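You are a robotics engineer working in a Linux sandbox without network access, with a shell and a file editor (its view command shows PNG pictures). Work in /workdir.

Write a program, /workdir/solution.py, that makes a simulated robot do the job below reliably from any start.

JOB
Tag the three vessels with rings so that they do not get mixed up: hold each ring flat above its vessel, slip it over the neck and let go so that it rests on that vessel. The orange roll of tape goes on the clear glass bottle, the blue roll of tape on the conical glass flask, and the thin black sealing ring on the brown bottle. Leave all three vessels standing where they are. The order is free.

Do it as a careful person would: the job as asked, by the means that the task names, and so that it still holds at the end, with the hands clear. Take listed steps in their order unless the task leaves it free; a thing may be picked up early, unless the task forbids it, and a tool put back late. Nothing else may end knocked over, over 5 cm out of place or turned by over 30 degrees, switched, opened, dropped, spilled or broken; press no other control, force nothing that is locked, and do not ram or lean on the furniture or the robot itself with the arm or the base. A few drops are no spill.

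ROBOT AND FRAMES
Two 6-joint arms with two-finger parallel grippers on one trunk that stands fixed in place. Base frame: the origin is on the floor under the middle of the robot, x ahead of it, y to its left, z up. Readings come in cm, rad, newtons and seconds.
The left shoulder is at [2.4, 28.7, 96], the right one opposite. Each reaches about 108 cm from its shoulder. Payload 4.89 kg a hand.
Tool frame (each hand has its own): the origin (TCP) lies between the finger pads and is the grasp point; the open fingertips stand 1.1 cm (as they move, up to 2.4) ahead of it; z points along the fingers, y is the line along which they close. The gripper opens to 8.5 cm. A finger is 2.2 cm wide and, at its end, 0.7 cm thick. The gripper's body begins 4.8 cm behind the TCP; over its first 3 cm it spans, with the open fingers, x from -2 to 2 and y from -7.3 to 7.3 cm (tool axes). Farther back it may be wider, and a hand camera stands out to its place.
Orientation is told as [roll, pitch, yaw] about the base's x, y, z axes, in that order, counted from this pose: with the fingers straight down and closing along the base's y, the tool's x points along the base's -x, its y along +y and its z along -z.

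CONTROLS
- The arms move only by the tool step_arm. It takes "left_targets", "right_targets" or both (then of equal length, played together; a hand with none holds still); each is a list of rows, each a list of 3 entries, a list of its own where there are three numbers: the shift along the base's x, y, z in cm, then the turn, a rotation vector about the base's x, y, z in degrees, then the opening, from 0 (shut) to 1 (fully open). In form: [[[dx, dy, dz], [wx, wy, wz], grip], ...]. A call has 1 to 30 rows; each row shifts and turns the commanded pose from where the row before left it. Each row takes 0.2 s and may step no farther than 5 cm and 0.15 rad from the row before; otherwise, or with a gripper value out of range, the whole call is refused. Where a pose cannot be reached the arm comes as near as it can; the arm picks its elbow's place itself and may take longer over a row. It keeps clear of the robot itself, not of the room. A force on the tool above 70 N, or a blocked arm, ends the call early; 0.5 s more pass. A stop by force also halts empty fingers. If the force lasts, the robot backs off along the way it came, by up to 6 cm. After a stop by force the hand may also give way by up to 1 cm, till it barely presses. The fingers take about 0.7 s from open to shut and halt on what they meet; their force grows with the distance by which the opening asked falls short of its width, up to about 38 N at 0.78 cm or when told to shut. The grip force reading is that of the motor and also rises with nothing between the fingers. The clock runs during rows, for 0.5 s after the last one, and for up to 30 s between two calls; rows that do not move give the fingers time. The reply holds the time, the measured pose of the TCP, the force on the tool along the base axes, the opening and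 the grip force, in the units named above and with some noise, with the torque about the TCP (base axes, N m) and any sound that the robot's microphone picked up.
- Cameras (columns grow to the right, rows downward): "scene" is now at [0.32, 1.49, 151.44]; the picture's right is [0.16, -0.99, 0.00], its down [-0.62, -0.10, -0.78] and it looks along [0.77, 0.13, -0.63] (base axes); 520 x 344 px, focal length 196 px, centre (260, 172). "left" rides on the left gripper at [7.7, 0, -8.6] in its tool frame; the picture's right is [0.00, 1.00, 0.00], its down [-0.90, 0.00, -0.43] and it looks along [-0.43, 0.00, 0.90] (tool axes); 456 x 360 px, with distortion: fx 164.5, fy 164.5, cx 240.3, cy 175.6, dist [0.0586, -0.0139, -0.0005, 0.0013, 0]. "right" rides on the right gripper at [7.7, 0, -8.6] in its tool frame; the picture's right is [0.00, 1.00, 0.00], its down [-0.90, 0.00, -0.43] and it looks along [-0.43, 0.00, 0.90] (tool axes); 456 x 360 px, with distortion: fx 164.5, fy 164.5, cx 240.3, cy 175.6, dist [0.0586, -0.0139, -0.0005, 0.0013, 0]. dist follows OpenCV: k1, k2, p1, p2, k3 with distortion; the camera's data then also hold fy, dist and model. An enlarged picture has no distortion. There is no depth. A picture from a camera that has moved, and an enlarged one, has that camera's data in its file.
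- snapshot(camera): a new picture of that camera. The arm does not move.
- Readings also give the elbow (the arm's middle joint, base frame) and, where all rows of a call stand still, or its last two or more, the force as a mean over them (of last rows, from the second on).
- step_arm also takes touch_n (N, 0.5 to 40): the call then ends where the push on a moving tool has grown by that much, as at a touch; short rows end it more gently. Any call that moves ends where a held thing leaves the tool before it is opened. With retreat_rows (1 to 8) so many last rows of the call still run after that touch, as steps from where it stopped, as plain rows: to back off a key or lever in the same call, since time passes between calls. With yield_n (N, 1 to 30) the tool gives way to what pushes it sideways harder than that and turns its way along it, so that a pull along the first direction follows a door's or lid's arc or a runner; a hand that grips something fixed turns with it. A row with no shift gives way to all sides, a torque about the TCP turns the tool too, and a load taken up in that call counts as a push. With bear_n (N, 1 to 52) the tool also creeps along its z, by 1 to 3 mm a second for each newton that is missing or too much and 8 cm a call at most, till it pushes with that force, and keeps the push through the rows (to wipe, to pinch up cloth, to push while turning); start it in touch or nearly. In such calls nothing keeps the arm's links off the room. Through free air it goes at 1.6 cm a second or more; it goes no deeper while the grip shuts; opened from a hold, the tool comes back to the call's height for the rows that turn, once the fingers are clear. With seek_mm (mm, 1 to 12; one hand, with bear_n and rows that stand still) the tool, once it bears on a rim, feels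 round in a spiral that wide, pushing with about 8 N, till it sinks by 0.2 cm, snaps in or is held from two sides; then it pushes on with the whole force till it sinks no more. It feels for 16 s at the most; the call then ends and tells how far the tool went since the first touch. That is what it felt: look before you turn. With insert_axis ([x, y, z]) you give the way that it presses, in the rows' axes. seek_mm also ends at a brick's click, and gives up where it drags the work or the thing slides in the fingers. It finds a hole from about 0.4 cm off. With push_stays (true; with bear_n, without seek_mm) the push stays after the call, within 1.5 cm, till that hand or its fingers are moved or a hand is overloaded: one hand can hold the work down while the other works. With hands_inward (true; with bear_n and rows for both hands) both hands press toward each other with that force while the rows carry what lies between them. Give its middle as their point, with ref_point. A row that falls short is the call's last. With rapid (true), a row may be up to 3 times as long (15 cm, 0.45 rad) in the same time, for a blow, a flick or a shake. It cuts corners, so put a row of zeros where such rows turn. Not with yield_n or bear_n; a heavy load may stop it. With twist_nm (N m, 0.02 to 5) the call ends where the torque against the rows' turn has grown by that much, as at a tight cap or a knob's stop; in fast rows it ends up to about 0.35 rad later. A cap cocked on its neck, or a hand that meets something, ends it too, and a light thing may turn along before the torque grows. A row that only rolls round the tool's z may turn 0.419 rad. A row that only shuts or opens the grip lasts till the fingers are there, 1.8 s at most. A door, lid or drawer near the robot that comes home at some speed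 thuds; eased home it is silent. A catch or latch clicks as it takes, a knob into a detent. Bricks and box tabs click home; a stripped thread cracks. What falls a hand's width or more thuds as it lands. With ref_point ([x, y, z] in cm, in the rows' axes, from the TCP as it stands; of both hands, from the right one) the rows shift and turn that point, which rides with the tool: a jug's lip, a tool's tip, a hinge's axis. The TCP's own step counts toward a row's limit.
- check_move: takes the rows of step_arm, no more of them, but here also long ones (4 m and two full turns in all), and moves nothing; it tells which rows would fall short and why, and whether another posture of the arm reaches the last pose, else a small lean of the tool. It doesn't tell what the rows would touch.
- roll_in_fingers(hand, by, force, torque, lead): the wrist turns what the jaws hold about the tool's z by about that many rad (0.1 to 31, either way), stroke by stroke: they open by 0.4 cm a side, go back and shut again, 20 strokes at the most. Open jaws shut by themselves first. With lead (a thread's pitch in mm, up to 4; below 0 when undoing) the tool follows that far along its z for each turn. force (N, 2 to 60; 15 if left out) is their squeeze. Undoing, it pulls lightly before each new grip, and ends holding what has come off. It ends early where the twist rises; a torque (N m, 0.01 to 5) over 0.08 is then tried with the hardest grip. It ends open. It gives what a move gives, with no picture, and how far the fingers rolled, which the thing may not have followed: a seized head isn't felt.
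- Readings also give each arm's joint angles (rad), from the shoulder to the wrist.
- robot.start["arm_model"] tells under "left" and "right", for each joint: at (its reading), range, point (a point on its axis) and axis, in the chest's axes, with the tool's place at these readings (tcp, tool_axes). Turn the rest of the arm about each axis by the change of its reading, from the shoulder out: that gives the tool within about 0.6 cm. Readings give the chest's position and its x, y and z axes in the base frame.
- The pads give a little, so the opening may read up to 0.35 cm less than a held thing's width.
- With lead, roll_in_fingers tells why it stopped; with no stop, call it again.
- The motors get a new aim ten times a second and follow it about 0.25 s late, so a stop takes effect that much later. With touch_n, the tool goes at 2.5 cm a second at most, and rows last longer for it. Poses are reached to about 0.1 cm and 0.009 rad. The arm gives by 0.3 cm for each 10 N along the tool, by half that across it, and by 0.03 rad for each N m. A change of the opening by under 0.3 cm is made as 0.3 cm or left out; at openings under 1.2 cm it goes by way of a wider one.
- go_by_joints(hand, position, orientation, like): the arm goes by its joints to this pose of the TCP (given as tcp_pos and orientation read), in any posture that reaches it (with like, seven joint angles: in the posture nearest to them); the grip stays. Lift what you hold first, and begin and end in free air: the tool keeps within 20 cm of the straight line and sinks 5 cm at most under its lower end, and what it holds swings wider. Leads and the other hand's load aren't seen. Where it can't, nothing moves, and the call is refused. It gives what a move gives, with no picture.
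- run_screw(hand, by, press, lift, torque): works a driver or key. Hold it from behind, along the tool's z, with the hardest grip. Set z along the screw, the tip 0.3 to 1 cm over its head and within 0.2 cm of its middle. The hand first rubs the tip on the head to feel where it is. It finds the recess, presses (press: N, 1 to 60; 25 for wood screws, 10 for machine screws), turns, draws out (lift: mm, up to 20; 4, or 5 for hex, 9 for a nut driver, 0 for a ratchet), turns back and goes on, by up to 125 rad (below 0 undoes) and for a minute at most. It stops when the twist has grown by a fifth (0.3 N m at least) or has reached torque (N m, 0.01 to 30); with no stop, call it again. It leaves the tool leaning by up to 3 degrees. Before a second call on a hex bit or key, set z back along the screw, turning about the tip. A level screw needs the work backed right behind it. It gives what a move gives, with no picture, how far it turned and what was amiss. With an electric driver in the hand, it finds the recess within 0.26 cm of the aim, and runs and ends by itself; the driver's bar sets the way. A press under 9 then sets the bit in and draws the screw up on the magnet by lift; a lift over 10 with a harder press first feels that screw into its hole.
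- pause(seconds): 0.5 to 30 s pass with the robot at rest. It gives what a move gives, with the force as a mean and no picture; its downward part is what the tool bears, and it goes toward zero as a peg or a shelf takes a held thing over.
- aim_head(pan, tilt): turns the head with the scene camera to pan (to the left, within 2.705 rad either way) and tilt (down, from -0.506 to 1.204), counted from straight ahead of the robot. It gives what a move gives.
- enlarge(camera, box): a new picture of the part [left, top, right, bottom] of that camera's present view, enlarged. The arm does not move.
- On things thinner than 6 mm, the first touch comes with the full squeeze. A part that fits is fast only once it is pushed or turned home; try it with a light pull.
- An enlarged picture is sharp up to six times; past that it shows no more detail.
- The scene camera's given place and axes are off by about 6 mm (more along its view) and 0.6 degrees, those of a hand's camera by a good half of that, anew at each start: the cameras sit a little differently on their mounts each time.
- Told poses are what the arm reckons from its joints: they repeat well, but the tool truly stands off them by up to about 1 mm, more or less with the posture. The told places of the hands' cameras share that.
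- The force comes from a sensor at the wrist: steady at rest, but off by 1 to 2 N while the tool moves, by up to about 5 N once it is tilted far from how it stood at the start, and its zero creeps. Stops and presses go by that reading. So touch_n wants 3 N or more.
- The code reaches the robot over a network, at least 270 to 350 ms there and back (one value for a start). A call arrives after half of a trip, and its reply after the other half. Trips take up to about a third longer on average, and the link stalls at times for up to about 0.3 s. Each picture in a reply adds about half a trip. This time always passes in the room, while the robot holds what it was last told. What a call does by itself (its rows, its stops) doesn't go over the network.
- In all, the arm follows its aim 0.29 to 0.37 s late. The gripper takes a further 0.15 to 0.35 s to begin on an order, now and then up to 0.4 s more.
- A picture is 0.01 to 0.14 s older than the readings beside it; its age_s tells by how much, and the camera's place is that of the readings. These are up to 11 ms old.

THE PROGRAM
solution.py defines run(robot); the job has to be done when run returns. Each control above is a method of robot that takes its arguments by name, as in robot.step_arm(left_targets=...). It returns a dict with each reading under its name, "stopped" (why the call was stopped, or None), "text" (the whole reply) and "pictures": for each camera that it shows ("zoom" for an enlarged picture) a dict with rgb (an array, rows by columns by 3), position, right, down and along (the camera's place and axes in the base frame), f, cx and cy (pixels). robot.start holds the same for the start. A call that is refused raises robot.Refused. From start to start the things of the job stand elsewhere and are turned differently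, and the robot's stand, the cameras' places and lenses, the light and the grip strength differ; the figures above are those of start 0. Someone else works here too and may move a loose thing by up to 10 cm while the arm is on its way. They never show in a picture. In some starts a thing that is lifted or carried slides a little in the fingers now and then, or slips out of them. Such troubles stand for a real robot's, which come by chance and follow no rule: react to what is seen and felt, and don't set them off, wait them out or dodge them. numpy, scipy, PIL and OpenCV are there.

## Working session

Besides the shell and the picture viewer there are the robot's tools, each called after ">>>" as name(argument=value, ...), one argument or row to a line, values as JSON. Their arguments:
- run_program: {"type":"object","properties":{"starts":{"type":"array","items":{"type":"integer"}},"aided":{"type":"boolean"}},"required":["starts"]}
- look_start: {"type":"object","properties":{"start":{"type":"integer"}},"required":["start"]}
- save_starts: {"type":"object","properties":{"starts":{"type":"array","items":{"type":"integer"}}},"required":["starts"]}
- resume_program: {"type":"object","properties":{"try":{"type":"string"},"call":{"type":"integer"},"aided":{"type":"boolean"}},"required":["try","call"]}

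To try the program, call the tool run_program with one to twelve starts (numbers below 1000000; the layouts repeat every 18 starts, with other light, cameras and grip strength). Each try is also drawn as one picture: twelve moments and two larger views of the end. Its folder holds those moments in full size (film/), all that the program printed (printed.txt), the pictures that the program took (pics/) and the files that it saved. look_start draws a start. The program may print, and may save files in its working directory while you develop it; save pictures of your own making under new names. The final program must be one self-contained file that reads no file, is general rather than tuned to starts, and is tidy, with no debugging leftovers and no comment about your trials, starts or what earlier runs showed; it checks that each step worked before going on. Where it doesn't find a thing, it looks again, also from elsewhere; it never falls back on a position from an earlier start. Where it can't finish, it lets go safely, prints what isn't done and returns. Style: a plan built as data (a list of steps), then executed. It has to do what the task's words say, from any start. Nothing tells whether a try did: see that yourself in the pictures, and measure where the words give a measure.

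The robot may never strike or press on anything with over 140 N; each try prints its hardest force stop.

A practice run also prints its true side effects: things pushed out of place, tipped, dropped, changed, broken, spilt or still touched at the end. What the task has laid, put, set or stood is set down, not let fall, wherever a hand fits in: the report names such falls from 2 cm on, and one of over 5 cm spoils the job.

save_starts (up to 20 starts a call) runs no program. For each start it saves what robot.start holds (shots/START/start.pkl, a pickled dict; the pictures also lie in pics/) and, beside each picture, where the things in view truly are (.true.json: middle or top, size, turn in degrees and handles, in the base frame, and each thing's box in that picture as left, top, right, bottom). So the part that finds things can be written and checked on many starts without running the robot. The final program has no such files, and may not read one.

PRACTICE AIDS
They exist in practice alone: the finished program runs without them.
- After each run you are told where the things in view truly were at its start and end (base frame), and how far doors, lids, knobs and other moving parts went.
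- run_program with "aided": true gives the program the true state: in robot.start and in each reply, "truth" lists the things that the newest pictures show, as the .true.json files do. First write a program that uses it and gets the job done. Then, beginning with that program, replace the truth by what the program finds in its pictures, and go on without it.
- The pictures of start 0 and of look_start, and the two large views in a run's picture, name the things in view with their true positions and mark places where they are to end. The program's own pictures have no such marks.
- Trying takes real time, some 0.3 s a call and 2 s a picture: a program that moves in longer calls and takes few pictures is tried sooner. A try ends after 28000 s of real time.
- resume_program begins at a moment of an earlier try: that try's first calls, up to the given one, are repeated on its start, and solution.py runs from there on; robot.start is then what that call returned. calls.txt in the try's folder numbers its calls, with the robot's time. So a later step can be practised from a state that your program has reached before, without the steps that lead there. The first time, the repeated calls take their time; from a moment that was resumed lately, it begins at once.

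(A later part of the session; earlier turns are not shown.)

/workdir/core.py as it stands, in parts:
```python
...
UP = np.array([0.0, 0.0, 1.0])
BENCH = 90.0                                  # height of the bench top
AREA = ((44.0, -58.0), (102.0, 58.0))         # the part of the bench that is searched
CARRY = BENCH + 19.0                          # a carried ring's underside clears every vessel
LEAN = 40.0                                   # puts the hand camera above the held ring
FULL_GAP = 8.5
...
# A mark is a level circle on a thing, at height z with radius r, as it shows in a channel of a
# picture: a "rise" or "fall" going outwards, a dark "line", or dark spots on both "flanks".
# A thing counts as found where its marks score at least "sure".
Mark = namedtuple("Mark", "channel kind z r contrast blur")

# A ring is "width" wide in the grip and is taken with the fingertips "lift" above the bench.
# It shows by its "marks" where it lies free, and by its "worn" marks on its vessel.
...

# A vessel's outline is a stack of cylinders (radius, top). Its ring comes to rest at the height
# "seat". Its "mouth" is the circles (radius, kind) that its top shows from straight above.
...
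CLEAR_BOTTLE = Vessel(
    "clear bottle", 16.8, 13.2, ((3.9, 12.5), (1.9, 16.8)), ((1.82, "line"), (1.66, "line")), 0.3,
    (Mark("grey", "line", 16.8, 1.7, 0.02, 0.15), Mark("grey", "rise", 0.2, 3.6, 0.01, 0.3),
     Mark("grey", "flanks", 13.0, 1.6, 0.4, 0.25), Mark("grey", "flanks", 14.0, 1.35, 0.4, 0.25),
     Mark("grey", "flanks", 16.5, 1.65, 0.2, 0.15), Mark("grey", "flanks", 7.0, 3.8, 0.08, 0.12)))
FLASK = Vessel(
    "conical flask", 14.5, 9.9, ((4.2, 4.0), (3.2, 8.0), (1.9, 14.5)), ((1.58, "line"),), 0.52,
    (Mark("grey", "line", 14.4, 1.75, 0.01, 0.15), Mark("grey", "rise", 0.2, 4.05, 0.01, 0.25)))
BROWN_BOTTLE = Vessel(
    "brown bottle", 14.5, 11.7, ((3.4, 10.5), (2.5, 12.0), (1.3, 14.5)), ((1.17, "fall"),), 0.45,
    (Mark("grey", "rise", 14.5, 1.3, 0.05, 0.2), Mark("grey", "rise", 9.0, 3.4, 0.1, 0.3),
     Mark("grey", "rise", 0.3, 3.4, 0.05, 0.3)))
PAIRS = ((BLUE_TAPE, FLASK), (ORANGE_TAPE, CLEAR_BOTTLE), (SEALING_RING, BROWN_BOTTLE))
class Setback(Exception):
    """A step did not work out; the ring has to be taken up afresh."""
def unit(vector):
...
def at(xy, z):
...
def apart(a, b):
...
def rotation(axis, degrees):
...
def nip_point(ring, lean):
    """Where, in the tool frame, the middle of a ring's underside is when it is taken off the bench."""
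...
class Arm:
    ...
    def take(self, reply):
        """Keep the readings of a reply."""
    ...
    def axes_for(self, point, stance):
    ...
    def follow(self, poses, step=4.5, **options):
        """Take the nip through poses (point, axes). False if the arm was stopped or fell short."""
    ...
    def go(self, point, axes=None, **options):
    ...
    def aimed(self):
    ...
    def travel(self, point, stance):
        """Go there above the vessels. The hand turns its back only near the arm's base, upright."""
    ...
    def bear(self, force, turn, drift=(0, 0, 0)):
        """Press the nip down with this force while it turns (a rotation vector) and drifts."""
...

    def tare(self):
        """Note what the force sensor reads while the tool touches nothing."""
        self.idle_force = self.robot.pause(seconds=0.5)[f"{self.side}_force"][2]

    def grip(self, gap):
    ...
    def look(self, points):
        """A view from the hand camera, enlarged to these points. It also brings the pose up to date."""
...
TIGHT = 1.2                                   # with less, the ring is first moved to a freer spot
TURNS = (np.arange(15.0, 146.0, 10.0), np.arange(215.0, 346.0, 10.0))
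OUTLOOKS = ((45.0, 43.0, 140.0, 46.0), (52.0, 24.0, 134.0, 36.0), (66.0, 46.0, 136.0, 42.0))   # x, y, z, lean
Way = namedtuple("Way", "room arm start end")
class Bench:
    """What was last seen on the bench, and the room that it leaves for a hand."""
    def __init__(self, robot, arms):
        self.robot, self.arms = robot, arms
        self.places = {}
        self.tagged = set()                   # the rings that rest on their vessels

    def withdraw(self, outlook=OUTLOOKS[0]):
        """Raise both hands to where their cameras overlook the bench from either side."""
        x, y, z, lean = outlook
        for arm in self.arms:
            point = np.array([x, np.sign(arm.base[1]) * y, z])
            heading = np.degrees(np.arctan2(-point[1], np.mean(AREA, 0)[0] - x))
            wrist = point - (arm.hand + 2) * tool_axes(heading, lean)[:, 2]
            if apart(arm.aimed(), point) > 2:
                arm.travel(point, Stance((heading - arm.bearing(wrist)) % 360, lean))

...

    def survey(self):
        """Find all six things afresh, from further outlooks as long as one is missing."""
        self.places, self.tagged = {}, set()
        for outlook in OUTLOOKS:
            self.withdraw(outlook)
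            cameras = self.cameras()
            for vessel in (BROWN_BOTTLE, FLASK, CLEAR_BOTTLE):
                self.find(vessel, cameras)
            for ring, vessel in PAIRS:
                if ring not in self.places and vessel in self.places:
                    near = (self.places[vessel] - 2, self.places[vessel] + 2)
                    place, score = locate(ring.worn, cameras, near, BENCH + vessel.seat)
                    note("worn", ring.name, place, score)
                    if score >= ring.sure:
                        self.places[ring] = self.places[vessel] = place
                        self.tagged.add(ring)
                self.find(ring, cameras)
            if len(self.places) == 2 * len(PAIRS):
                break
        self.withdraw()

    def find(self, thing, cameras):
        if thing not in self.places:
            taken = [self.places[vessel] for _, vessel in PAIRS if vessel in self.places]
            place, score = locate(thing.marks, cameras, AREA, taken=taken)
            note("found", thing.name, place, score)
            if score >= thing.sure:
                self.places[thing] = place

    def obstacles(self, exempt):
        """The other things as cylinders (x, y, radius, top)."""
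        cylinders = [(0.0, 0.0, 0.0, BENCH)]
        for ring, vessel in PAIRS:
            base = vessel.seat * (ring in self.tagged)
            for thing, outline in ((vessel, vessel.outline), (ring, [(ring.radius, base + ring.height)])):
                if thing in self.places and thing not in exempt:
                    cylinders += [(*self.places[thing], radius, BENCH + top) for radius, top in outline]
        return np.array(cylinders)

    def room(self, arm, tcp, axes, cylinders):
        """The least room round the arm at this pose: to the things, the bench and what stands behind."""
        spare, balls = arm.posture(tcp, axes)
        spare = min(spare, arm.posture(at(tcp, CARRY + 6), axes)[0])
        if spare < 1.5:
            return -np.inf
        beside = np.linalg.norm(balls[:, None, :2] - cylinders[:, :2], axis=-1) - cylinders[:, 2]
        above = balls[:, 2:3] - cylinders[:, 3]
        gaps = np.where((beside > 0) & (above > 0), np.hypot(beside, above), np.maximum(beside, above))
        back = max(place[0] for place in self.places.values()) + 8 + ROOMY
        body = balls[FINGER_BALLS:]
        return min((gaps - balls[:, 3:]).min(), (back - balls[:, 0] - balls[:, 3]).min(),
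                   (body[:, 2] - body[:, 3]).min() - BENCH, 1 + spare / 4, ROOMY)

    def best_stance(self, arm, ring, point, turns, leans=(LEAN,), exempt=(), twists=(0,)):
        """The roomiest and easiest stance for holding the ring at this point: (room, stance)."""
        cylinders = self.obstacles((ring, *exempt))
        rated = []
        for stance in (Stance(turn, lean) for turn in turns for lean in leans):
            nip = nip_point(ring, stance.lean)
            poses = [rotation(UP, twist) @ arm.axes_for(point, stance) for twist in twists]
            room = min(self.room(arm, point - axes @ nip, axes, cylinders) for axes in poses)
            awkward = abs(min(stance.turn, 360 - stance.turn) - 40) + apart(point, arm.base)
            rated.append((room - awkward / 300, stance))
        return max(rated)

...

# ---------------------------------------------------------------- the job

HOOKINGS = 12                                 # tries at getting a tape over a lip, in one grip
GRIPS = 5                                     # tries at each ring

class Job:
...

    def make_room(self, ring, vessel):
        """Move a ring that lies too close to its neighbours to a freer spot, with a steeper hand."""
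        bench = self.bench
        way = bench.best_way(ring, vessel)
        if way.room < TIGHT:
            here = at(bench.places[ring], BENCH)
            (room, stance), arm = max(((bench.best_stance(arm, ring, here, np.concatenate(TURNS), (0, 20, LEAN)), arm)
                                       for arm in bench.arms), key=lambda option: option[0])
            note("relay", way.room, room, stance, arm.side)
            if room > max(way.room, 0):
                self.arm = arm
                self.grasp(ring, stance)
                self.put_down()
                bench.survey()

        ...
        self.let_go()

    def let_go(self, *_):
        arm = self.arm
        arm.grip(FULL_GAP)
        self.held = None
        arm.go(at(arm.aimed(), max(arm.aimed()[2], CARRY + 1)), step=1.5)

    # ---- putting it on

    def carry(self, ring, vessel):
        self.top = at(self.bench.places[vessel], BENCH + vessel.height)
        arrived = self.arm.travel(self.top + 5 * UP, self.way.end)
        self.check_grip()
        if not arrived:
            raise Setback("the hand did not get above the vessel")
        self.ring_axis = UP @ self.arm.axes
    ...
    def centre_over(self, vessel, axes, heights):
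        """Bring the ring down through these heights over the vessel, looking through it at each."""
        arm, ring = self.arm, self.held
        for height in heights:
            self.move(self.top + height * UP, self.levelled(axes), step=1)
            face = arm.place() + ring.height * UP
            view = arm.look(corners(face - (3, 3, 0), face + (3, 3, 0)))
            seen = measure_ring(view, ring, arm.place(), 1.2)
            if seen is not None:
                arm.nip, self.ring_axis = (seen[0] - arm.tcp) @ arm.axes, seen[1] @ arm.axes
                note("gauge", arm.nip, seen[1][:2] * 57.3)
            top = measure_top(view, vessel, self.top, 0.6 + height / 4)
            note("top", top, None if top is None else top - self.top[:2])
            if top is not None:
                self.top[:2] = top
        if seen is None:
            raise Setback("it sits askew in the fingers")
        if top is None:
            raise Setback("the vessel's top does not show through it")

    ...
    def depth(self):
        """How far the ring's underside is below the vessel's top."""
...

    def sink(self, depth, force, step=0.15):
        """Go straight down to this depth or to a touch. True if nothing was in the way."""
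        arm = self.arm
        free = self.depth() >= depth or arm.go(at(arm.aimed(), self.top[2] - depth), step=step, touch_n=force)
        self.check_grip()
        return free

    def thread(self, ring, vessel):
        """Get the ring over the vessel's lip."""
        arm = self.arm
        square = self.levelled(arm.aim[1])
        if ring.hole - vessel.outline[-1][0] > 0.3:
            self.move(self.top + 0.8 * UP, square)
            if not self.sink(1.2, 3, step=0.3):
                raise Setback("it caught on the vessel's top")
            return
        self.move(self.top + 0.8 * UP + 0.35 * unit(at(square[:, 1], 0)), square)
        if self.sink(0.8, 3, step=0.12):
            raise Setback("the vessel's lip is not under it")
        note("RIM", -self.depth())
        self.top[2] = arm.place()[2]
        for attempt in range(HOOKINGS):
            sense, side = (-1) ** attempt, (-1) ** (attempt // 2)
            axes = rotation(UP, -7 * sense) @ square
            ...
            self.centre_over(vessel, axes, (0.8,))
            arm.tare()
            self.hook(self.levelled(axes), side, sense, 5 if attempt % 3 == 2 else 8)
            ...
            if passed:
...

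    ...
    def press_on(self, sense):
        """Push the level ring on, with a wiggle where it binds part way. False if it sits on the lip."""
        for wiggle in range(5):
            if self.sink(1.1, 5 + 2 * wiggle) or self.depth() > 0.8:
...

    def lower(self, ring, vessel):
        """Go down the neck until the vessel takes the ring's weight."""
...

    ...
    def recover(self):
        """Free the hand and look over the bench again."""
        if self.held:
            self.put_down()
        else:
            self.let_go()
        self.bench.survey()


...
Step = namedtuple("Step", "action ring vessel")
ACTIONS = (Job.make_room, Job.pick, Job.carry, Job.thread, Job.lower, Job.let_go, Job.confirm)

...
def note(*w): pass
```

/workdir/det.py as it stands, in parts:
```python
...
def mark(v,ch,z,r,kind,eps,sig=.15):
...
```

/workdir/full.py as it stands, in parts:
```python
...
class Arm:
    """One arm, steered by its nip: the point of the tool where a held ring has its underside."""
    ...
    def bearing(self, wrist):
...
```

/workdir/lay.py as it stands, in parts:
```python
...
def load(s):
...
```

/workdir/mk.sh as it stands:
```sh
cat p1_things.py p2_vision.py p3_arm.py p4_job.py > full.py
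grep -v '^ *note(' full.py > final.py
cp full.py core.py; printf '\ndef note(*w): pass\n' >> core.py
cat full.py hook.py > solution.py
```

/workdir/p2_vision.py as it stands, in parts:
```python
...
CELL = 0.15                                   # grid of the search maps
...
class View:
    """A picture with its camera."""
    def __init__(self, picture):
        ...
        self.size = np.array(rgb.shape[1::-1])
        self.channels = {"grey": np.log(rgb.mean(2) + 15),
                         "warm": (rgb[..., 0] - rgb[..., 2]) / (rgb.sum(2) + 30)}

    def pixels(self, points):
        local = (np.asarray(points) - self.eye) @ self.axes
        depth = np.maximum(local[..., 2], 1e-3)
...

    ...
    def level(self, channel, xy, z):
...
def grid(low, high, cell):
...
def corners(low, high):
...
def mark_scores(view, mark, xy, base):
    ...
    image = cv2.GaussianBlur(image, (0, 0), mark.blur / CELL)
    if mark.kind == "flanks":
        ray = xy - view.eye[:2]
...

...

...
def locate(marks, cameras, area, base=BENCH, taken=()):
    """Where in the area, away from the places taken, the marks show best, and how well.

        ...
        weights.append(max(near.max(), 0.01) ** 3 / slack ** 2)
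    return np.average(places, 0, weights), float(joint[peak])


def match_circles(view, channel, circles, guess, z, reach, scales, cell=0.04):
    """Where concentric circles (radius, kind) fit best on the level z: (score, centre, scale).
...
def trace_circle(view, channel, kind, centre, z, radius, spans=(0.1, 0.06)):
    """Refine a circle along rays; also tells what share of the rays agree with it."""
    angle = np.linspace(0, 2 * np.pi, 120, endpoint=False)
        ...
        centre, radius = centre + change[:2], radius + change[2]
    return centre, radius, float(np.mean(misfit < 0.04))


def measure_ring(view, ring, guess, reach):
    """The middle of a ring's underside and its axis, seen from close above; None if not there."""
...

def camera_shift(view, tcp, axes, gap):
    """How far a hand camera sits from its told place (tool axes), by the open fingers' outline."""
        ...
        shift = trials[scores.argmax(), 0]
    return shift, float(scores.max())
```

```bash
cd /workdir && python3 - <<'E'
def sub(s,a,b):
    assert s.count(a)==1,(s.count(a),a); return s.replace(a,b)
def between(s,a,b,new):
    i=s.index(a); j=s.index(b,i); return s[:i]+new+s[j:]
s=open('p1_things.py').read()
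s=sub(s,'''# picture: a "rise" or "fall" going outwards, a dark "line", or dark spots on both "flanks".
''','''# picture: a "rise" or "fall" going outwards, a dark "line", dark spots on both "flanks", or a "patch".
''')
s=between(s,'# A ring is "width"','# A vessel\'s outline','''# A ring is "width" wide in the grip and is taken with the fingertips "lift" above its underside.
# It shows by its "marks" where it lies free and by its "worn" marks on its vessel. A tape may also
# stand on its edge; then only its "colour" shows.
Ring = namedtuple("Ring", "name radius hole height width lift sure marks worn colour")
ORANGE = (Mark("warm", "rise", 1.9, 1.99, 0.03, 0.25), Mark("warm", "fall", 1.9, 3.39, 0.03, 0.25))
BLUE = (Mark("warm", "fall", 1.9, 1.99, 0.03, 0.25), Mark("warm", "rise", 1.9, 3.39, 0.03, 0.25))
ORANGE_TAPE = Ring("orange tape", 3.39, 1.99, 1.9, 6.5, 0.3, 0.48, ORANGE, ORANGE, "orange")
BLUE_TAPE = Ring("blue tape", 3.39, 1.99, 1.9, 6.5, 0.3, 0.48, BLUE, BLUE, "blue")
SEALING_RING = Ring(
    "sealing ring", 2.9, 1.98, 0.7, 5.5, 0.08, 0.5,
    (Mark("grey", "rise", 0.4, 2.92, 0.1, 0.2), Mark("grey", "fall", 0.6, 2.38, 0.1, 0.2)),
    (Mark("grey", "rise", 0.6, 1.95, 0.1, 0.15), Mark("grey", "fall", 0.6, 2.42, 0.1, 0.15)), None)

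''')
open('p1_things.py','w').write(s)

s=open('p2_vision.py').read()
s=between(s,'        self.channels = {','\n    def pixels','''        red, green, blue = np.moveaxis(rgb, 2, 0) / (rgb.sum(2) + 30)
        self.channels = {"grey": np.log(rgb.mean(2) + 15), "warm": red - blue,
                         "orange": np.float32((red - green > 0.12) & (green - blue > 0.06)),
                         "blue": np.float32((blue - red > 0.17) & (blue - green > 0.1))}
''')
s=sub(s,'''    if mark.kind == "flanks":''','''    if mark.kind == "patch":
        return image * seen
    if mark.kind == "flanks":''')
s=sub(s,'"""Refine a circle along rays; also tells what share of the rays agree with it."""','"""Refine a circle\'s centre and radius along rays."""')
s=sub(s,'return centre, radius, float(np.mean(misfit < 0.04))','return centre, radius')
s=between(s,'def measure_ring','def camera_shift','''def measure_ring(view, ring, guess):
    """The middle of a ring's underside and its axis, seen from close above; None if not there."""
    edge = ring.marks[0]
    z = guess[2] + edge.z
    circles = [(mark.r, mark.kind) for mark in ring.marks]
    score, centre, scale = match_circles(view, edge.channel, circles, guess, z, 1.2, np.arange(0.88, 1.15, 0.015))
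    note("face", score, scale)
    if score < 0.25:
        return None
    centre, radius = trace_circle(view, edge.channel, edge.kind, centre, z, edge.r * scale)
    face = view.eye + (at(centre, z) - view.eye) * edge.r / radius
    under = face - edge.z * UP
    if ring.height < 1:
        return under, UP
    score, centre, _ = match_circles(view, "grey", [(ring.hole, "fall")], under, under[2], 0.6, [1.0], 0.02)
    centre, radius = trace_circle(view, "grey", "fall", centre, under[2], ring.hole, (0.06, 0.05))
    note("under", score, radius)
    if score < 0.2 or abs(radius - ring.hole) > 0.06:
        return None
    under = at(centre, under[2])
    return under, unit(face - under)


def measure_top(view, vessel, guess, reach):
    """The middle of a vessel's top, seen through the ring above it; None if it does not show."""
    z = BENCH + vessel.height
    score, centre, scale = match_circles(view, "grey", vessel.mouth, guess, z, reach,
                                         np.arange(0.94, 1.07, 0.02), 0.03)
    note("mouth", score, scale)
    radius, kind = vessel.mouth[0]
    return trace_circle(view, "grey", kind, centre, z, radius * scale, (0.08, 0.06))[0] if score > 0.25 else None


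def measure_standing(view, ring, guess):
    """The middle of a tape that stands on its edge and the way it faces, seen from above; or None."""
    xy = grid(guess - 7, guess + 7, CELL)
    points = xy[view.level(ring.colour, xy, BENCH + 1.5 * ring.radius)[0] > 0.5]
    if len(points) * CELL ** 2 < ring.radius * ring.height:
        return None
    spreads, directions = np.linalg.eigh(np.cov(points.T))
    note("standing", len(points) * CELL ** 2, spreads)
    return (points.mean(0), directions[:, 0]) if spreads[1] > 1.5 * spreads[0] else None


''')
open('p2_vision.py','w').write(s)

s=open('p3_arm.py').read()
s=sub(s,'''    def tare(self):
        """Note what the force sensor reads while the tool touches nothing."""
        self.idle_force = self.robot.pause(seconds=0.5)[f"{self.side}_force"][2]
''','''    def settle(self):
        """Rest a moment in free air, and keep what the force sensor reads there."""
        reply = self.robot.pause(seconds=0.5)
        self.take(reply)
        self.idle_force = reply[f"{self.side}_force"][2]
''')
open('p3_arm.py','w').write(s)

s=open('p4_job.py').read()
s=between(s,'        self.places = {}\n','\n    def withdraw','''        self.places = {}                      # where the things are
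        self.bases = {}                       # how high the rings lie above the bench
        self.tagged = set()                   # the rings that rest on their vessels
        self.standing = set()                 # the tapes that stand on their edges
''')
s=between(s,'    def survey(self):','    def room(self','''    def survey(self):
        """Find all six things afresh, from further outlooks as long as one is missing."""
        self.places, self.bases, self.tagged, self.standing = {}, {}, set(), set()
        for outlook in OUTLOOKS:
            self.withdraw(outlook)
            cameras = self.cameras()
            for vessel in (BROWN_BOTTLE, FLASK, CLEAR_BOTTLE):
                if vessel not in self.places:
                    self.find_vessel(vessel, cameras)
            for ring, vessel in PAIRS:
                if ring not in self.places:
                    self.find_ring(ring, vessel, cameras)
            if len(self.places) == 2 * len(PAIRS):
                break
        self.withdraw()

    def taken(self):
        return [self.places[vessel] for _, vessel in PAIRS if vessel in self.places]

    def find_vessel(self, vessel, cameras):
        score, place = locate(vessel.marks, cameras, AREA, taken=self.taken())
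        note("found", vessel.name, place, score)
        if score >= vessel.sure:
            self.places[vessel] = place

    def find_ring(self, ring, vessel, cameras):
        """A ring lies on the bench, on its vessel's shoulder or on its lip, or it stands on its edge."""
        sightings = [(*locate(ring.marks, cameras, AREA, taken=self.taken()), 0.0)]
        if vessel in self.places:
            near = (self.places[vessel] - 2, self.places[vessel] + 2)
            sightings += [(*locate(ring.worn, cameras, near, BENCH + base), base)
                          for base in (vessel.seat, vessel.height - 0.2)]
        score, place, base = max(sightings, key=lambda sighting: sighting[0])
        note("found", ring.name, place, score, base, [s[0] for s in sightings])
        if score >= ring.sure:
            self.places[ring], self.bases[ring] = place, base
            if base == vessel.seat:
                self.tagged.add(ring)
        elif ring.colour:
            patch = Mark(ring.colour, "patch", ring.radius, 0, 0, 1.3)
            score, place = locate([patch], cameras, AREA, taken=self.taken())
            note("patch", ring.name, place, score)
            if score >= ring.sure:
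                self.places[ring], self.bases[ring] = place, 0.0
                self.standing.add(ring)

    def lying(self, ring):
        """The middle of the ring's underside."""
        return at(self.places[ring], BENCH + self.bases[ring])

    def obstacles(self, exempt):
        """The other things as cylinders (x, y, radius, top)."""
        cylinders = [(0.0, 0.0, 0.0, BENCH)]
        for thing in set(self.places) - set(exempt):
            if isinstance(thing, Vessel):
                outline = thing.outline
            else:
                outline = [(thing.radius, 2 * thing.radius if thing in self.standing else self.bases[thing] + thing.height)]
            cylinders += [(*self.places[thing], radius, BENCH + top) for radius, top in outline]
        return np.array(cylinders)

''')
s=between(s,'    def best_stance(self','\n\n# ---------------------------------------------------------------- the job','''    def best_stance(self, arm, ring, points, turns, leans=(LEAN,), exempt=(), twists=(0,)):
        """The roomiest and easiest stance for the hand at these points: (room, stance)."""
        cylinders = self.obstacles((ring, *exempt))
        rated = []
        for stance in (Stance(turn, lean) for turn in turns for lean in leans):
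            nip = nip_point(ring, stance.lean)
            poses = [rotation(UP, twist) @ arm.axes_for(points[0], stance) for twist in twists]
            room = min(self.room(arm, point - axes @ nip, axes, cylinders) for axes in poses for point in points)
            awkward = abs(min(stance.turn, 360 - stance.turn) - 40) + apart(points[0], arm.base)
            rated.append((room - awkward / 300, stance))
        return max(rated)

    def best_arm(self, ring, points, leans):
        """The best of both arms and all turns for these points: (room, stance, arm)."""
        return max(((*self.best_stance(arm, ring, points, np.concatenate(TURNS), leans), arm) for arm in self.arms),
                   key=lambda option: option[0])

    def best_way(self, ring, vessel):
        """The arm and its stances for taking the ring and for putting it on."""
        seat = at(self.places[vessel], BENCH + vessel.seat)
        ways = []
        for arm in self.arms:
            for turns in TURNS:
                start = self.best_stance(arm, ring, [self.lying(ring)], turns)
                end = self.best_stance(arm, ring, [seat], turns, exempt=[vessel], twists=(-10, 10))
                ways.append(Way(min(start[0], end[0]) + (start[0] + end[0]) / 100, arm, start[1], end[1]))
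        return max(ways, key=lambda way: way.room)

    def freest(self, ring, spots, home):
        """Which of these spots has room all round for the ring and is near home."""
        cylinders = self.obstacles([ring])
        free = (np.linalg.norm(spots[:, None] - cylinders[:, :2], axis=-1) - cylinders[:, 2]).min(1)
        return spots[(np.minimum(free, 11) - np.linalg.norm(spots - home, axis=1) / 10).argmax()]

    def free_spot(self, ring):
        """A spot among the things for laying the ring down."""
        places = np.array(list(self.places.values()))
        spots = grid(places.min(0), places.max(0), 1.0).reshape(-1, 2)
        return self.freest(ring, spots, (self.places[ring] + places.mean(0)) / 2)
''')
s=sub(s,'GRIPS = 5 ','GRIPS = 7 ')
s=between(s,'    def make_room','    # ---- putting it on','''    def lay_flat(self, ring, _):
        """Tip over a tape that stands on its edge, to the side with more room."""
        bench = self.bench
        if ring not in bench.standing:
            return
        place = bench.places[ring]
        _, stance, arm = bench.best_arm(ring, [at(place, CARRY)], [LEAN])
        self.approach(arm, ring, at(place, CARRY), stance)
        seen = measure_standing(arm.look(corners(at(place - 8, BENCH), at(place + 8, BENCH + 7))), ring, place)
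        if seen is None:
            bench.standing.remove(ring)
            return
        place, facing = seen
        middle = np.mean(list(bench.places.values()), 0)
        push = unit(bench.freest(ring, place + np.outer((4.5, -4.5), facing), middle) - place)
        start, end = (at(place + reach * push, BENCH + 2 * ring.radius - 1) for reach in (-3.5, 1.0))
        room, stance = bench.best_stance(arm, ring, [start, end], TURNS[int(stance.turn > 180)], (0, 20))
        note("topple", place, push, room, stance)
        if room < -1:
            raise Setback("there is no room to tip it over")
        self.approach(arm, ring, at(start, CARRY), stance)
        arm.grip(0)
        if arm.go(start, touch_n=4):
            arm.go(end, step=0.4, touch_n=4)
        arm.go(at(arm.aimed(), CARRY), step=2)
        self.recover()
        if ring in bench.standing:
            raise Setback("it still stands on its edge")

    def make_room(self, ring, vessel):
        """Move a ring that lies too close to its neighbours to a freer spot, with a steeper hand."""
        way = self.choose_way(ring, vessel)
        if way.room < TIGHT:
            room, stance, arm = self.bench.best_arm(ring, [self.bench.lying(ring)], (0, 20, LEAN))
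            note("relay", way.room, room, stance, arm.side)
            if room > max(way.room, 0):
                self.grasp(arm, ring, stance)
                self.recover()

    def choose_way(self, ring, vessel):
        if ring not in self.bench.places or vessel not in self.bench.places:
            raise Setback("it or its vessel is out of sight")
        return self.bench.best_way(ring, vessel)

    def pick(self, ring, vessel):
        self.way = self.choose_way(ring, vessel)
        note("way", self.way.room, self.way.arm.side, self.way.start, self.way.end)
        if self.way.room < 0:
            raise Setback("there is no room for the hand")
        self.grasp(self.way.arm, ring, self.way.start)

    def approach(self, arm, ring, point, stance):
        self.arm = arm
        arm.nip = nip_point(ring, stance.lean)
        if not arm.travel(point, stance):
            raise Setback("the hand did not get above it")

    def grasp(self, arm, ring, stance):
        """Go down round the ring in stages, with a look before each, shut the fingers and lift."""
        place = self.bench.lying(ring)
        self.approach(arm, ring, at(place, max(CARRY, place[2] + 8)), stance)
        for height, reach, step in ((6.0, 2.5, 4.5), (ring.height + 0.6, 1.5, 4.5), (0.0, 1.0, 0.3)):
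            place = self.find_near(ring, place, reach)
            stops = [(at(place, z), arm.aim[1]) for z in (arm.aimed()[2], place[2] + height)]
            if not arm.follow(stops, step=step, touch_n=4) and arm.place()[2] > place[2] + 0.3:
                raise Setback("the hand met something on its way down")
            if arm.shift is None:
                view = arm.look(arm.tcp + corners((-1.5, -5.5, -1), (1.5, 5.5, 2)) @ arm.axes.T)
                arm.shift = camera_shift(view, arm.tcp, arm.axes, FULL_GAP)
                note("shift", arm.shift)
        if apart(self.find_near(ring, place, 1.5), place) > 0.5:
            raise Setback("it is not between the fingers")
        arm.grip(ring.width - 1.3)
        self.held = ring
        self.check_grip()
        self.move(at(place, CARRY), step=2)

    def find_near(self, ring, guess, reach):
        half = reach + 5
        view = self.arm.look(corners(guess - (half, half, 0), guess + (half, half, ring.height)))
        score, place = locate(ring.marks, [([view], 0.3)], (guess[:2] - reach, guess[:2] + reach), guess[2])
        note("near", ring.name, place, score, place - guess[:2])
        if score < 0.55:
            raise Setback("it is no longer where it was")
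        return at(place, guess[2])

    def holding(self):
        return self.held is not None and abs(self.arm.gap - self.held.width) < 0.9

    def check_grip(self):
        if not self.holding():
            raise Setback("it is not in the fingers")

    def move(self, point, axes=None, **options):
        """Move the held ring through free air."""
        arrived = self.arm.go(point, axes, **options)
        self.check_grip()
        if not arrived:
            raise Setback("the hand was stopped on its way")

    def put_down(self):
        """Bring the held ring down on a free spot of the bench."""
        arm, ring = self.arm, self.held
        spot = at(self.bench.free_spot(ring), BENCH)
        _, stance = self.bench.best_stance(arm, ring, [spot], TURNS[int(arm.stance.turn > 180)], [arm.stance.lean])
        note("put down", spot, stance)
        arm.go(at(arm.aimed(), max(arm.aimed()[2], CARRY)), step=1)
        if arm.travel(at(spot, CARRY), stance) and arm.go(spot + 1.5 * UP, touch_n=5):
            arm.go(spot - UP, step=0.2, touch_n=3)

    def let_go(self, *_):
        arm = self.arm
        arm.grip(FULL_GAP)
        self.held = None
        arm.go(at(arm.aimed(), max(arm.aimed()[2], CARRY + 1)), step=1.5)

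''')
s=sub(s,'measure_ring(view, ring, arm.place(), 1.2)','measure_ring(view, ring, arm.place())')
s=between(s,'    def sink(self','    def thread(self','''    def sink(self, depth, force, step=0.15):
        """Go straight down to this depth or to a touch. True if the ring got there."""
        if self.depth() < depth:
            self.arm.go(at(self.arm.aimed(), self.top[2] - depth), step=step, touch_n=force)
        self.check_grip()
        return self.depth() > depth - 0.25

''')
s=sub(s,'if self.sink(0.8, 3, step=0.12):','if self.sink(1.0, 3, step=0.12):')
s=sub(s,'arm.tare()','arm.settle()')
s=between(s,'        for wiggle in range(5):','    def lower','''        for force in (5, 7, 10):
            if self.sink(1.1, force):
                return True
            if self.depth() < 0.15:
                break
            note("wiggle", -self.depth())
            sense = -sense
            self.arm.bear(force - 1, 3 * sense * UP)
        return self.depth() > 0.85

''')
s=sub(s,'''        if self.held:
            self.put_down()
        else:
            self.let_go()
''','''        self.arm.settle()
        if self.holding():
            self.put_down()
        self.let_go()
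''')
s=sub(s,'(Job.make_room, Job.pick,','(Job.lay_flat, Job.make_room, Job.pick,')
open('p4_job.py','w').write(s)
s=open('p2_vision.py').read()
s=sub(s,'return np.average(places, 0, weights), float(joint[peak])','return float(joint[peak]), np.average(places, 0, weights)')
s=sub(s,'"""Where in the area, away from the places taken, the marks show best, and how well.','"""How well, and where, the marks show best in the area, away from the places taken.')
s=sub(s,'return shift, float(scores.max())','return shift')
open('p2_vision.py','w').write(s)
E
sh mk.sh; cat > t_sur.py <<'E'
# replay the surveys saved in runs against the present finder
import pickle,sys,numpy as np,core
from core import *
K={'blu':BLUE_TAPE,'org':ORANGE_TAPE,'seal':SEALING_RING,'fla':FLASK,'clr':CLEAR_BOTTLE,'brn':BROWN_BOTTLE}
def surveys(d):
    P=pickle.load(open(d+'/pics.pkl','rb'))
    for i in range(len(P)-6):
        if [p[1] for p in P[i:i+7]]==['scene']*3+['left']*2+['right']*2:
            V=[View(p[2]) for p in P[i+1:i+7]]
            yield P[i][0],[(V[0:2],1.8),(V[2:4],1.),(V[4:6],1.)],P[i+6][3]
if __name__=='__main__':
  d=sys.argv[1]; t0,t1=map(float,sys.argv[2:4])
  for t,cams,T in surveys(d):
    if not t0<=t<=t1: continue
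    N=[]; core.note=lambda *w:N.append(w); b=Bench(None,None)
    for v in (BROWN_BOTTLE,FLASK,CLEAR_BOTTLE): b.find_vessel(v,cams)
    for r,v in PAIRS: b.find_ring(r,v,cams)
    print(t,'tagged',[r.name[:3] for r in b.tagged],'standing',[r.name[:3] for r in b.standing],' '.join('%s %.1f'%(k,apart(b.places[v],T[k])) if v in b.places else k+' MISSING' for k,v in K.items()))
    print('    ',' | '.join('%s %s %s'%(n[0][0],n[1][:3],np.round(n[5],2) if len(n)>5 else round(n[3],2)) for n in N))
    for r in (BLUE_TAPE,ORANGE_TAPE):
        print('      patch',r.name,[np.round(x,2) for x in locate([Mark(r.colour,"patch",r.radius,0,0,1.3)],cams,AREA,taken=b.taken())],end='')
    print()
E
python3 t_sur.py runs/019_start39 200 275; python3 t_sur.py runs/019_start44 100 400
```

```text
203.0 tagged ['ora'] standing [] blu 0.3 org 0.5 seal 0.3 fla 0.2 clr 1.1 brn 0.6
     f bro 0.62 | f con 0.71 | f cle 0.4 | f blu [0.72 0.02 0.03] | f ora [0.25 0.72 0.14] | f sea [0.71 0.2  0.18]
      patch blue tape [np.float64(0.68), array([63.05, 19.49])]      patch orange tape [np.float64(0.29), array([ 88.45, -13.85])]
244.0 tagged ['ora'] standing ['blu'] blu 2.8 org 0.5 seal 0.4 fla 0.2 clr 1.0 brn 0.6
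     f bro 0.63 | f con 0.72 | f cle 0.4 | f blu [0.38 0.02 0.03] | p blu 0.67 | f ora [0.28 0.73 0.14] | f sea [0.71 0.21 0.19]
      patch blue tape [np.float64(0.67), array([61.27, 17.89])]      patch orange tape [np.float64(0.29), array([ 88.45, -13.85])]
258.6 tagged ['ora'] standing ['blu'] blu 2.9 org 0.4 seal 0.2 fla 0.3 clr 1.2 brn 0.4
     f bro 0.63 | f con 0.75 | f cle 0.42 | f blu [0.35 0.02 0.03] | p blu 0.66 | f ora [0.24 0.78 0.14] | f sea [0.81 0.22 0.21]
      patch blue tape [np.float64(0.66), array([62.34, 17.31])]      patch orange tape [np.float64(0.29), array([ 88.45, -13.85])]
269.9 tagged ['ora'] standing ['blu'] blu 3.2 org 0.5 seal 0.1 fla 0.2 clr 1.0 brn 1.1
     f bro 0.58 | f con 0.71 | f cle 0.45 | f blu [0.34 0.02 0.05] | p blu 0.81 | f ora [0.28 0.68 0.19] | f sea [0.75 0.22 0.18]
      patch blue tape [np.float64(0.81), array([61.85, 17.15])]      patch orange tape [np.float64(0.3), array([ 74.8 , -22.85])]
122.5 tagged [] standing [] blu 0.9 org 0.5 seal 0.5 fla 0.6 clr 0.6 brn 0.4
     f bro 0.67 | f con 0.65 | f cle 0.51 | f blu [0.29 0.31 0.53] | f ora [0.82 0.03 0.02] | f sea [0.77 0.19 0.18]
      patch blue tape [np.float64(0.33), array([ 89.95, -13.7 ])]      patch orange tape [np.float64(0.66), array([58.72, -1.32])]
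137.3 tagged [] standing [] blu 1.1 org 0.4 seal 0.4 fla 0.3 clr 0.2 brn 0.4
     f bro 0.65 | f con 0.68 | f cle 0.48 | f blu [0.26 0.46 0.57] | f ora [0.86 0.04 0.02] | f sea [0.79 0.18 0.18]
      patch blue tape [np.float64(0.33), array([ 89.95, -13.7 ])]      patch orange tape [np.float64(0.6), array([57.52, -2.97])]
214.2 tagged ['ora'] standing [] blu 0.7 org 0.7 seal 0.5 fla 0.3 clr 0.5 brn 0.4
     f bro 0.67 | f con 0.67 | f cle 0.39 | f blu [0.21 0.31 0.53] | f ora [0.25 0.67 0.25] | f sea [0.76 0.19 0.18]
      patch blue tape [np.float64(0.33), array([ 89.95, -13.7 ])]      patch orange tape [np.float64(0.32), array([ 92.35, -37.55])]
228.4 tagged ['ora'] standing [] blu 1.1 org 0.6 seal 0.4 fla 0.3 clr 0.3 brn 0.4
     f bro 0.64 | f con 0.67 | f cle 0.39 | f blu [0.17 0.46 0.57] | f ora [0.21 0.74 0.38] | f sea [0.8  0.18 0.19]
      patch blue tape [np.float64(0.33), array([ 89.95, -13.7 ])]      patch orange tape [np.float64(0.42), array([ 80.73, -39.28])]
286.0 tagged ['ora', 'sea'] standing [] blu 0.8 org 0.7 seal 0.3 fla 0.5 clr 0.5 brn 0.5
     f bro 0.58 | f con 0.65 | f cle 0.38 | f blu [0.21 0.32 0.54] | f ora [0.25 0.67 0.26] | f sea [0.25 0.61 0.32]
      patch blue tape [np.float64(0.33), array([ 89.95, -13.7 ])]      patch orange tape [np.float64(0.32), array([ 92.35, -37.55])]
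300.3 tagged ['ora', 'sea'] standing [] blu 1.2 org 0.6 seal 0.3 fla 0.3 clr 0.3 brn 0.7
     f bro 0.59 | f con 0.68 | f cle 0.39 | f blu [0.17 0.46 0.58] | f ora [0.2  0.74 0.4 ] | f sea [0.26 0.72 0.42]
      patch blue tape [np.float64(0.33), array([ 90.1 , -13.55])]      patch orange tape [np.float64(0.43), array([ 80.75, -39.24])]
```

```bash
cd /workdir && python3 - <<'E'
s=open('p4_job.py').read()
i=s.index('        if score >= ring.sure:\n            self.places[ring], self.bases[ring] = place, base'); j=s.index('    def lying')
s=s[:i]+'''        if ring.colour and score < 0.6:
            patch, spot = locate([Mark(ring.colour, "patch", ring.radius, 0, 0, 1.3)], cameras, AREA, taken=self.taken())
            note("patch", ring.name, spot, patch)
            if patch > max(score, ring.sure):
                score, place, base = patch, spot, 0.0
                self.standing.add(ring)
        if score >= ring.sure:
            self.places[ring], self.bases[ring] = place, base
            if base == vessel.seat:
                self.tagged.add(ring)

'''+s[j:]
open('p4_job.py','w').write(s)
E
sh mk.sh
cat > e_resume.py <<'E'

_init=Arm.__init__
def _init2(self,robot,side):
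    now=robot.start; robot.start=pickle.load(open('/workdir/shots/%d/start.pkl'%START,'rb')); _init(self,robot,side); robot.start=now
    self.take(now); self.aim=tcp,axes=self.tcp,self.axes
    heading=np.degrees(np.arctan2(axes[0,1],-axes[1,1]))
    self.stance=Stance((heading-self.bearing(tcp-self.hand*axes[:,2]))%360,np.degrees(np.arcsin(axes[2,0])))
Arm.__init__=_init2
E
(cat full.py hook.py; echo START=39; cat e_resume.py) > solution.py; grep -n "C11[6-9]\|C12[0-2]" runs/019_start39/log.txt | cut -c1-120; grep -n "C6[0-3]" runs/019_start44/log.txt | cut -c1-100
```

```text
201: 237.4 C116 step_arm l2 [62.88, 20.26, 111.04] [-0.009, 0.702, 2.668] F[-0.3, -2.3, -0.4] g8.51   
202: 238.6 C117 step_arm l1 [62.85, 20.23, 112.37] [-0.009, 0.702, 2.668] F[-0.8, -2.4, -0.6] g8.51   
203: 242.6 C118 step_arm l14 [44.67, 43.49, 142.35] [-0.002, 0.805, 2.145] F[1.0, -2.6, 0.4] g8.51   
204: 244.0 C119 aim_head   
205: 244.0 C120 snapshot   
206: 244.0 C121 enlarge   
207: 244.0 C122 enlarge   
103: 113.8 C60 step_arm l2 [71.86, -11.25, 106.3] [-0.007, 0.704, 2.304] F[-2.0, 1.0, -4.0] g8.53 | 
104: 115.8 C61 step_arm l5 [71.78, -11.26, 112.33] [0.002, 0.696, 2.309] F[-1.9, 0.7, -3.7] g8.53   
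105: 121.1 C62 step_arm l21 [44.57, 43.48, 142.31] [0.009, 0.799, 2.149] F[-0.6, 0.5, -4.4] g8.53   
106: 122.5 C63 aim_head   
```

>>> save_starts(
  starts=[39,44],
)

```text
shots/39: start.pkl, pics/000_scene.true.json, pics/000_right.true.json, pics/000_left.true.json
shots/44: start.pkl, pics/000_scene.true.json, pics/000_right.true.json, pics/000_left.true.json
```

>>> resume_program(
  try="019_start39",
  call=118,
  aided=true,
)

```text
start 39: the program ran to its end; ended at 506 s after 129 calls; force stops 0; side effects: tape n27 tipped; seal n2 tipped; picture: runs/022_start39/film.png
truly, at the start (base frame, cm): polyimide tape middle [62.9, 10.2, 90.9], turned 108.0 degrees; di water bottle middle [73.8, -12.2, 98.4], turned -58.0 degrees; blue cleanroom tape middle [62.9, 20.3, 90.9], turned -174.0 degrees; conical flask middle [75.5, 1.7, 97.2], turned -117.0 degrees; vacuum centring ring middle [69.2, -31.7, 90.3], turned -104.0 degrees; anisole bottle middle [72.5, 23.9, 97.2], turned 104.0 degrees
truly, at the end (base frame, cm): polyimide tape middle [73.6, -12.1, 104.2], turned 69.0 degrees; di water bottle middle [73.8, -12.2, 98.4], turned -58.0 degrees; blue cleanroom tape middle [75.3, 1.5, 100.9], turned 120.0 degrees; conical flask middle [75.4, 1.5, 97.2], turned -117.0 degrees; vacuum centring ring middle [72.3, 24.0, 102.0], turned -143.0 degrees; anisole bottle middle [72.4, 24.1, 97.2], turned 104.0 degrees
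truly, parts that move: bonder logbook cover turns from 0 (shut) to 175 (open) degrees: -0 at the start, -0 to -0 on the way, -0 at the end; wire bonder bond lever turns from 0 (shut) to 50 (open) degrees: -0 at the start, -0 to -0 on the way, -0 at the end; wire bonder clamp turns from 0 (shut) to 60 (open) degrees: 0 at the start, 0 to 0 on the way, 0 at the end
```

```bash
cd /workdir && ls runs | tail -4; grep -v "enlarge *$" runs/022_start39/log.txt | cut -c1-150 | sed 's/step_arm //; s/STOP stopped in row/STOP/' | grep -vE "N (found|face|under|mouth|near)|aim_head|snapshot" | sed -n 1,40p;  grep -E "TRIAL|way|lowered|relay" runs/022_start39/log.txt; tail -7 runs/022_start39/log.txt | cut -c1-150; cat runs/022_start39/printed.txt
```

```text
020_start39
020_start40
020_start41
022_start39
 242.6 C0 start   
 244.0 N patch blue tape [61.28 17.90] 0.67
 256.2 C9 l13 [61.05, 18.09, 111.42] [0.0, 0.696, 2.51] F[0.0, -2.5, -0.3] g8.51   
 256.2 N standing 10.42 [0.29 3.25]
 256.2 N topple [61.34 16.87] [-0.51 -0.86] 2.51 (235.00 0)
 261.0 C11 l16 [63.22, 19.87, 111.13] [0.007, -0.002, 0.813] F[0.4, 0.0, -0.3] g8.51   
 263.8 C12 l2 [63.22, 19.86, 111.12] [0.007, -0.002, 0.813] F[0.4, -0.1, -0.1] g0.00   
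 270.1 C13 l3 [63.22, 19.88, 97.85] [0.007, -0.002, 0.813] F[0.5, 0.0, 0.1] g0.00   
 273.5 C14 l12 [60.89, 16.07, 97.89] [0.007, -0.002, 0.813] F[0.7, -0.2, 0.1] g0.00   
 275.9 C15 l7 [60.9, 16.08, 111.13] [0.004, -0.004, 0.814] F[0.6, -0.2, 0.0] g0.00   
 277.3 C16 pause   
 279.7 C17 l2 [60.9, 16.08, 111.13] [0.004, -0.004, 0.814] F[0.6, -0.2, 0.0] g8.48   
 280.9 C18 l1 [60.87, 16.07, 112.18] [0.004, -0.004, 0.814] F[0.6, 0.0, -0.3] g8.48   
 285.3 C19 l17 [44.23, 44.27, 141.46] [0.0, 0.805, 2.145] F[0.9, -2.5, 0.0] g8.48   
 286.7 N way 2.77 left (325.00 40.00) (325.00 40.00)
 298.7 C28 l13 [59.39, 13.61, 111.41] [0.002, 0.696, 2.428] F[0.4, -2.1, 0.1] g8.48   
 305.6 C30 l4 [59.36, 13.85, 98.52] [0.001, 0.698, 2.428] F[0.1, -2.3, -0.1] g8.48   
 305.6 N shift [0.36 0.02 0.48]
 309.4 C33 l2 [59.71, 13.66, 94.98] [0.001, 0.698, 2.428] F[0.1, -2.4, 0.0] g8.48   
 312.9 C35 l10 [59.87, 13.56, 92.47] [0.001, 0.698, 2.428] F[0.2, -2.7, 0.0] g8.48   
 315.5 C37 l2 [59.86, 13.56, 92.49] [0.001, 0.698, 2.428] F[0.2, -2.7, 0.2] g6.61   
 318.5 C38 l10 [59.87, 13.53, 111.44] [0.001, 0.698, 2.428] F[0.2, -2.3, -0.8] g6.61   
 320.7 C39 l6 [75.19, 1.88, 111.94] [-0.006, 0.695, 2.295] F[0.4, -2.3, -0.5] g6.44   
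 321.9 C40 l1 [75.18, 1.89, 111.93] [-0.006, 0.695, 2.295] F[0.3, -2.1, -0.5] g6.44   
 321.9 N gauge [-1.70 0.07 2.03] [0.14 1.05]
 321.9 N top [75.50 1.45] [0.16 -0.19]
 324.2 C42 l3 [75.57, 1.44, 109.18] [-0.019, 0.681, 2.285] F[0.2, -2.6, 0.0] g6.44   
 324.2 N gauge [-1.71 0.07 2.04] [0.30 0.11]
 324.2 N top [75.51 1.42] [0.01 -0.03]
 326.2 C44 l2 [75.58, 1.48, 107.99] [-0.019, 0.681, 2.285] F[0.2, -2.1, -0.1] g6.44   
 326.2 N gauge [-1.70 0.07 2.04] [0.20 0.05]
 326.2 N top [75.53 1.44] [0.01 0.02]
 328.0 C46 l1 [75.37, 1.2, 107.98] [-0.021, 0.681, 2.285] F[0.3, -2.0, -0.4] g6.44   
 331.2 C47 l15 [75.37, 1.16, 107.01] [-0.021, 0.681, 2.285] F[0.5, -2.3, 1.1] g6.44  STOP 12 (left hand): the force on the too
 331.2 N RIM -0.15
 333.0 C48 l4 [75.38, 1.16, 107.79] [-0.019, 0.681, 2.285] F[0.4, -2.1, -0.5] g6.44   
 334.3 C49 l1 [75.53, 1.47, 107.81] [-0.025, 0.679, 2.156] F[0.8, -2.2, -0.3] g6.44   
 334.3 N gauge [-1.70 0.07 2.04] [0.02 -0.07]
 334.3 N top [75.48 1.41] [-0.05 -0.03]
 336.2 C51 pause   
 286.7 N way 2.77 left (325.00 40.00) (325.00 40.00)
 351.2 N TRIAL (conical flask) PASS 0 -1.10
 355.4 N lowered 0.02
 366.0 N relay 0.05 1.09 (295.00 0) left
 427.9 N way 0.28 left (35.00 40.00) (45.00 40.00)
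 484.0 N lowered -0.19
 501.8 C129 enlarge   
 501.8 N found brown bottle [72.23 23.11] 0.59
 501.8 N found conical flask [75.31 1.21] 0.67
 501.8 N found clear bottle [74.70 -11.83] 0.41
 501.8 N found blue tape [75.01 1.05] 0.65 9.90 (0.28 0.65 0.12)
 501.8 N found orange tape [73.25 -12.47] 0.73 13.20 (0.25 0.73 0.16)
 501.8 N found sealing ring [72.32 23.66] 0.66 11.70 (0.26 0.66 0.37)
```

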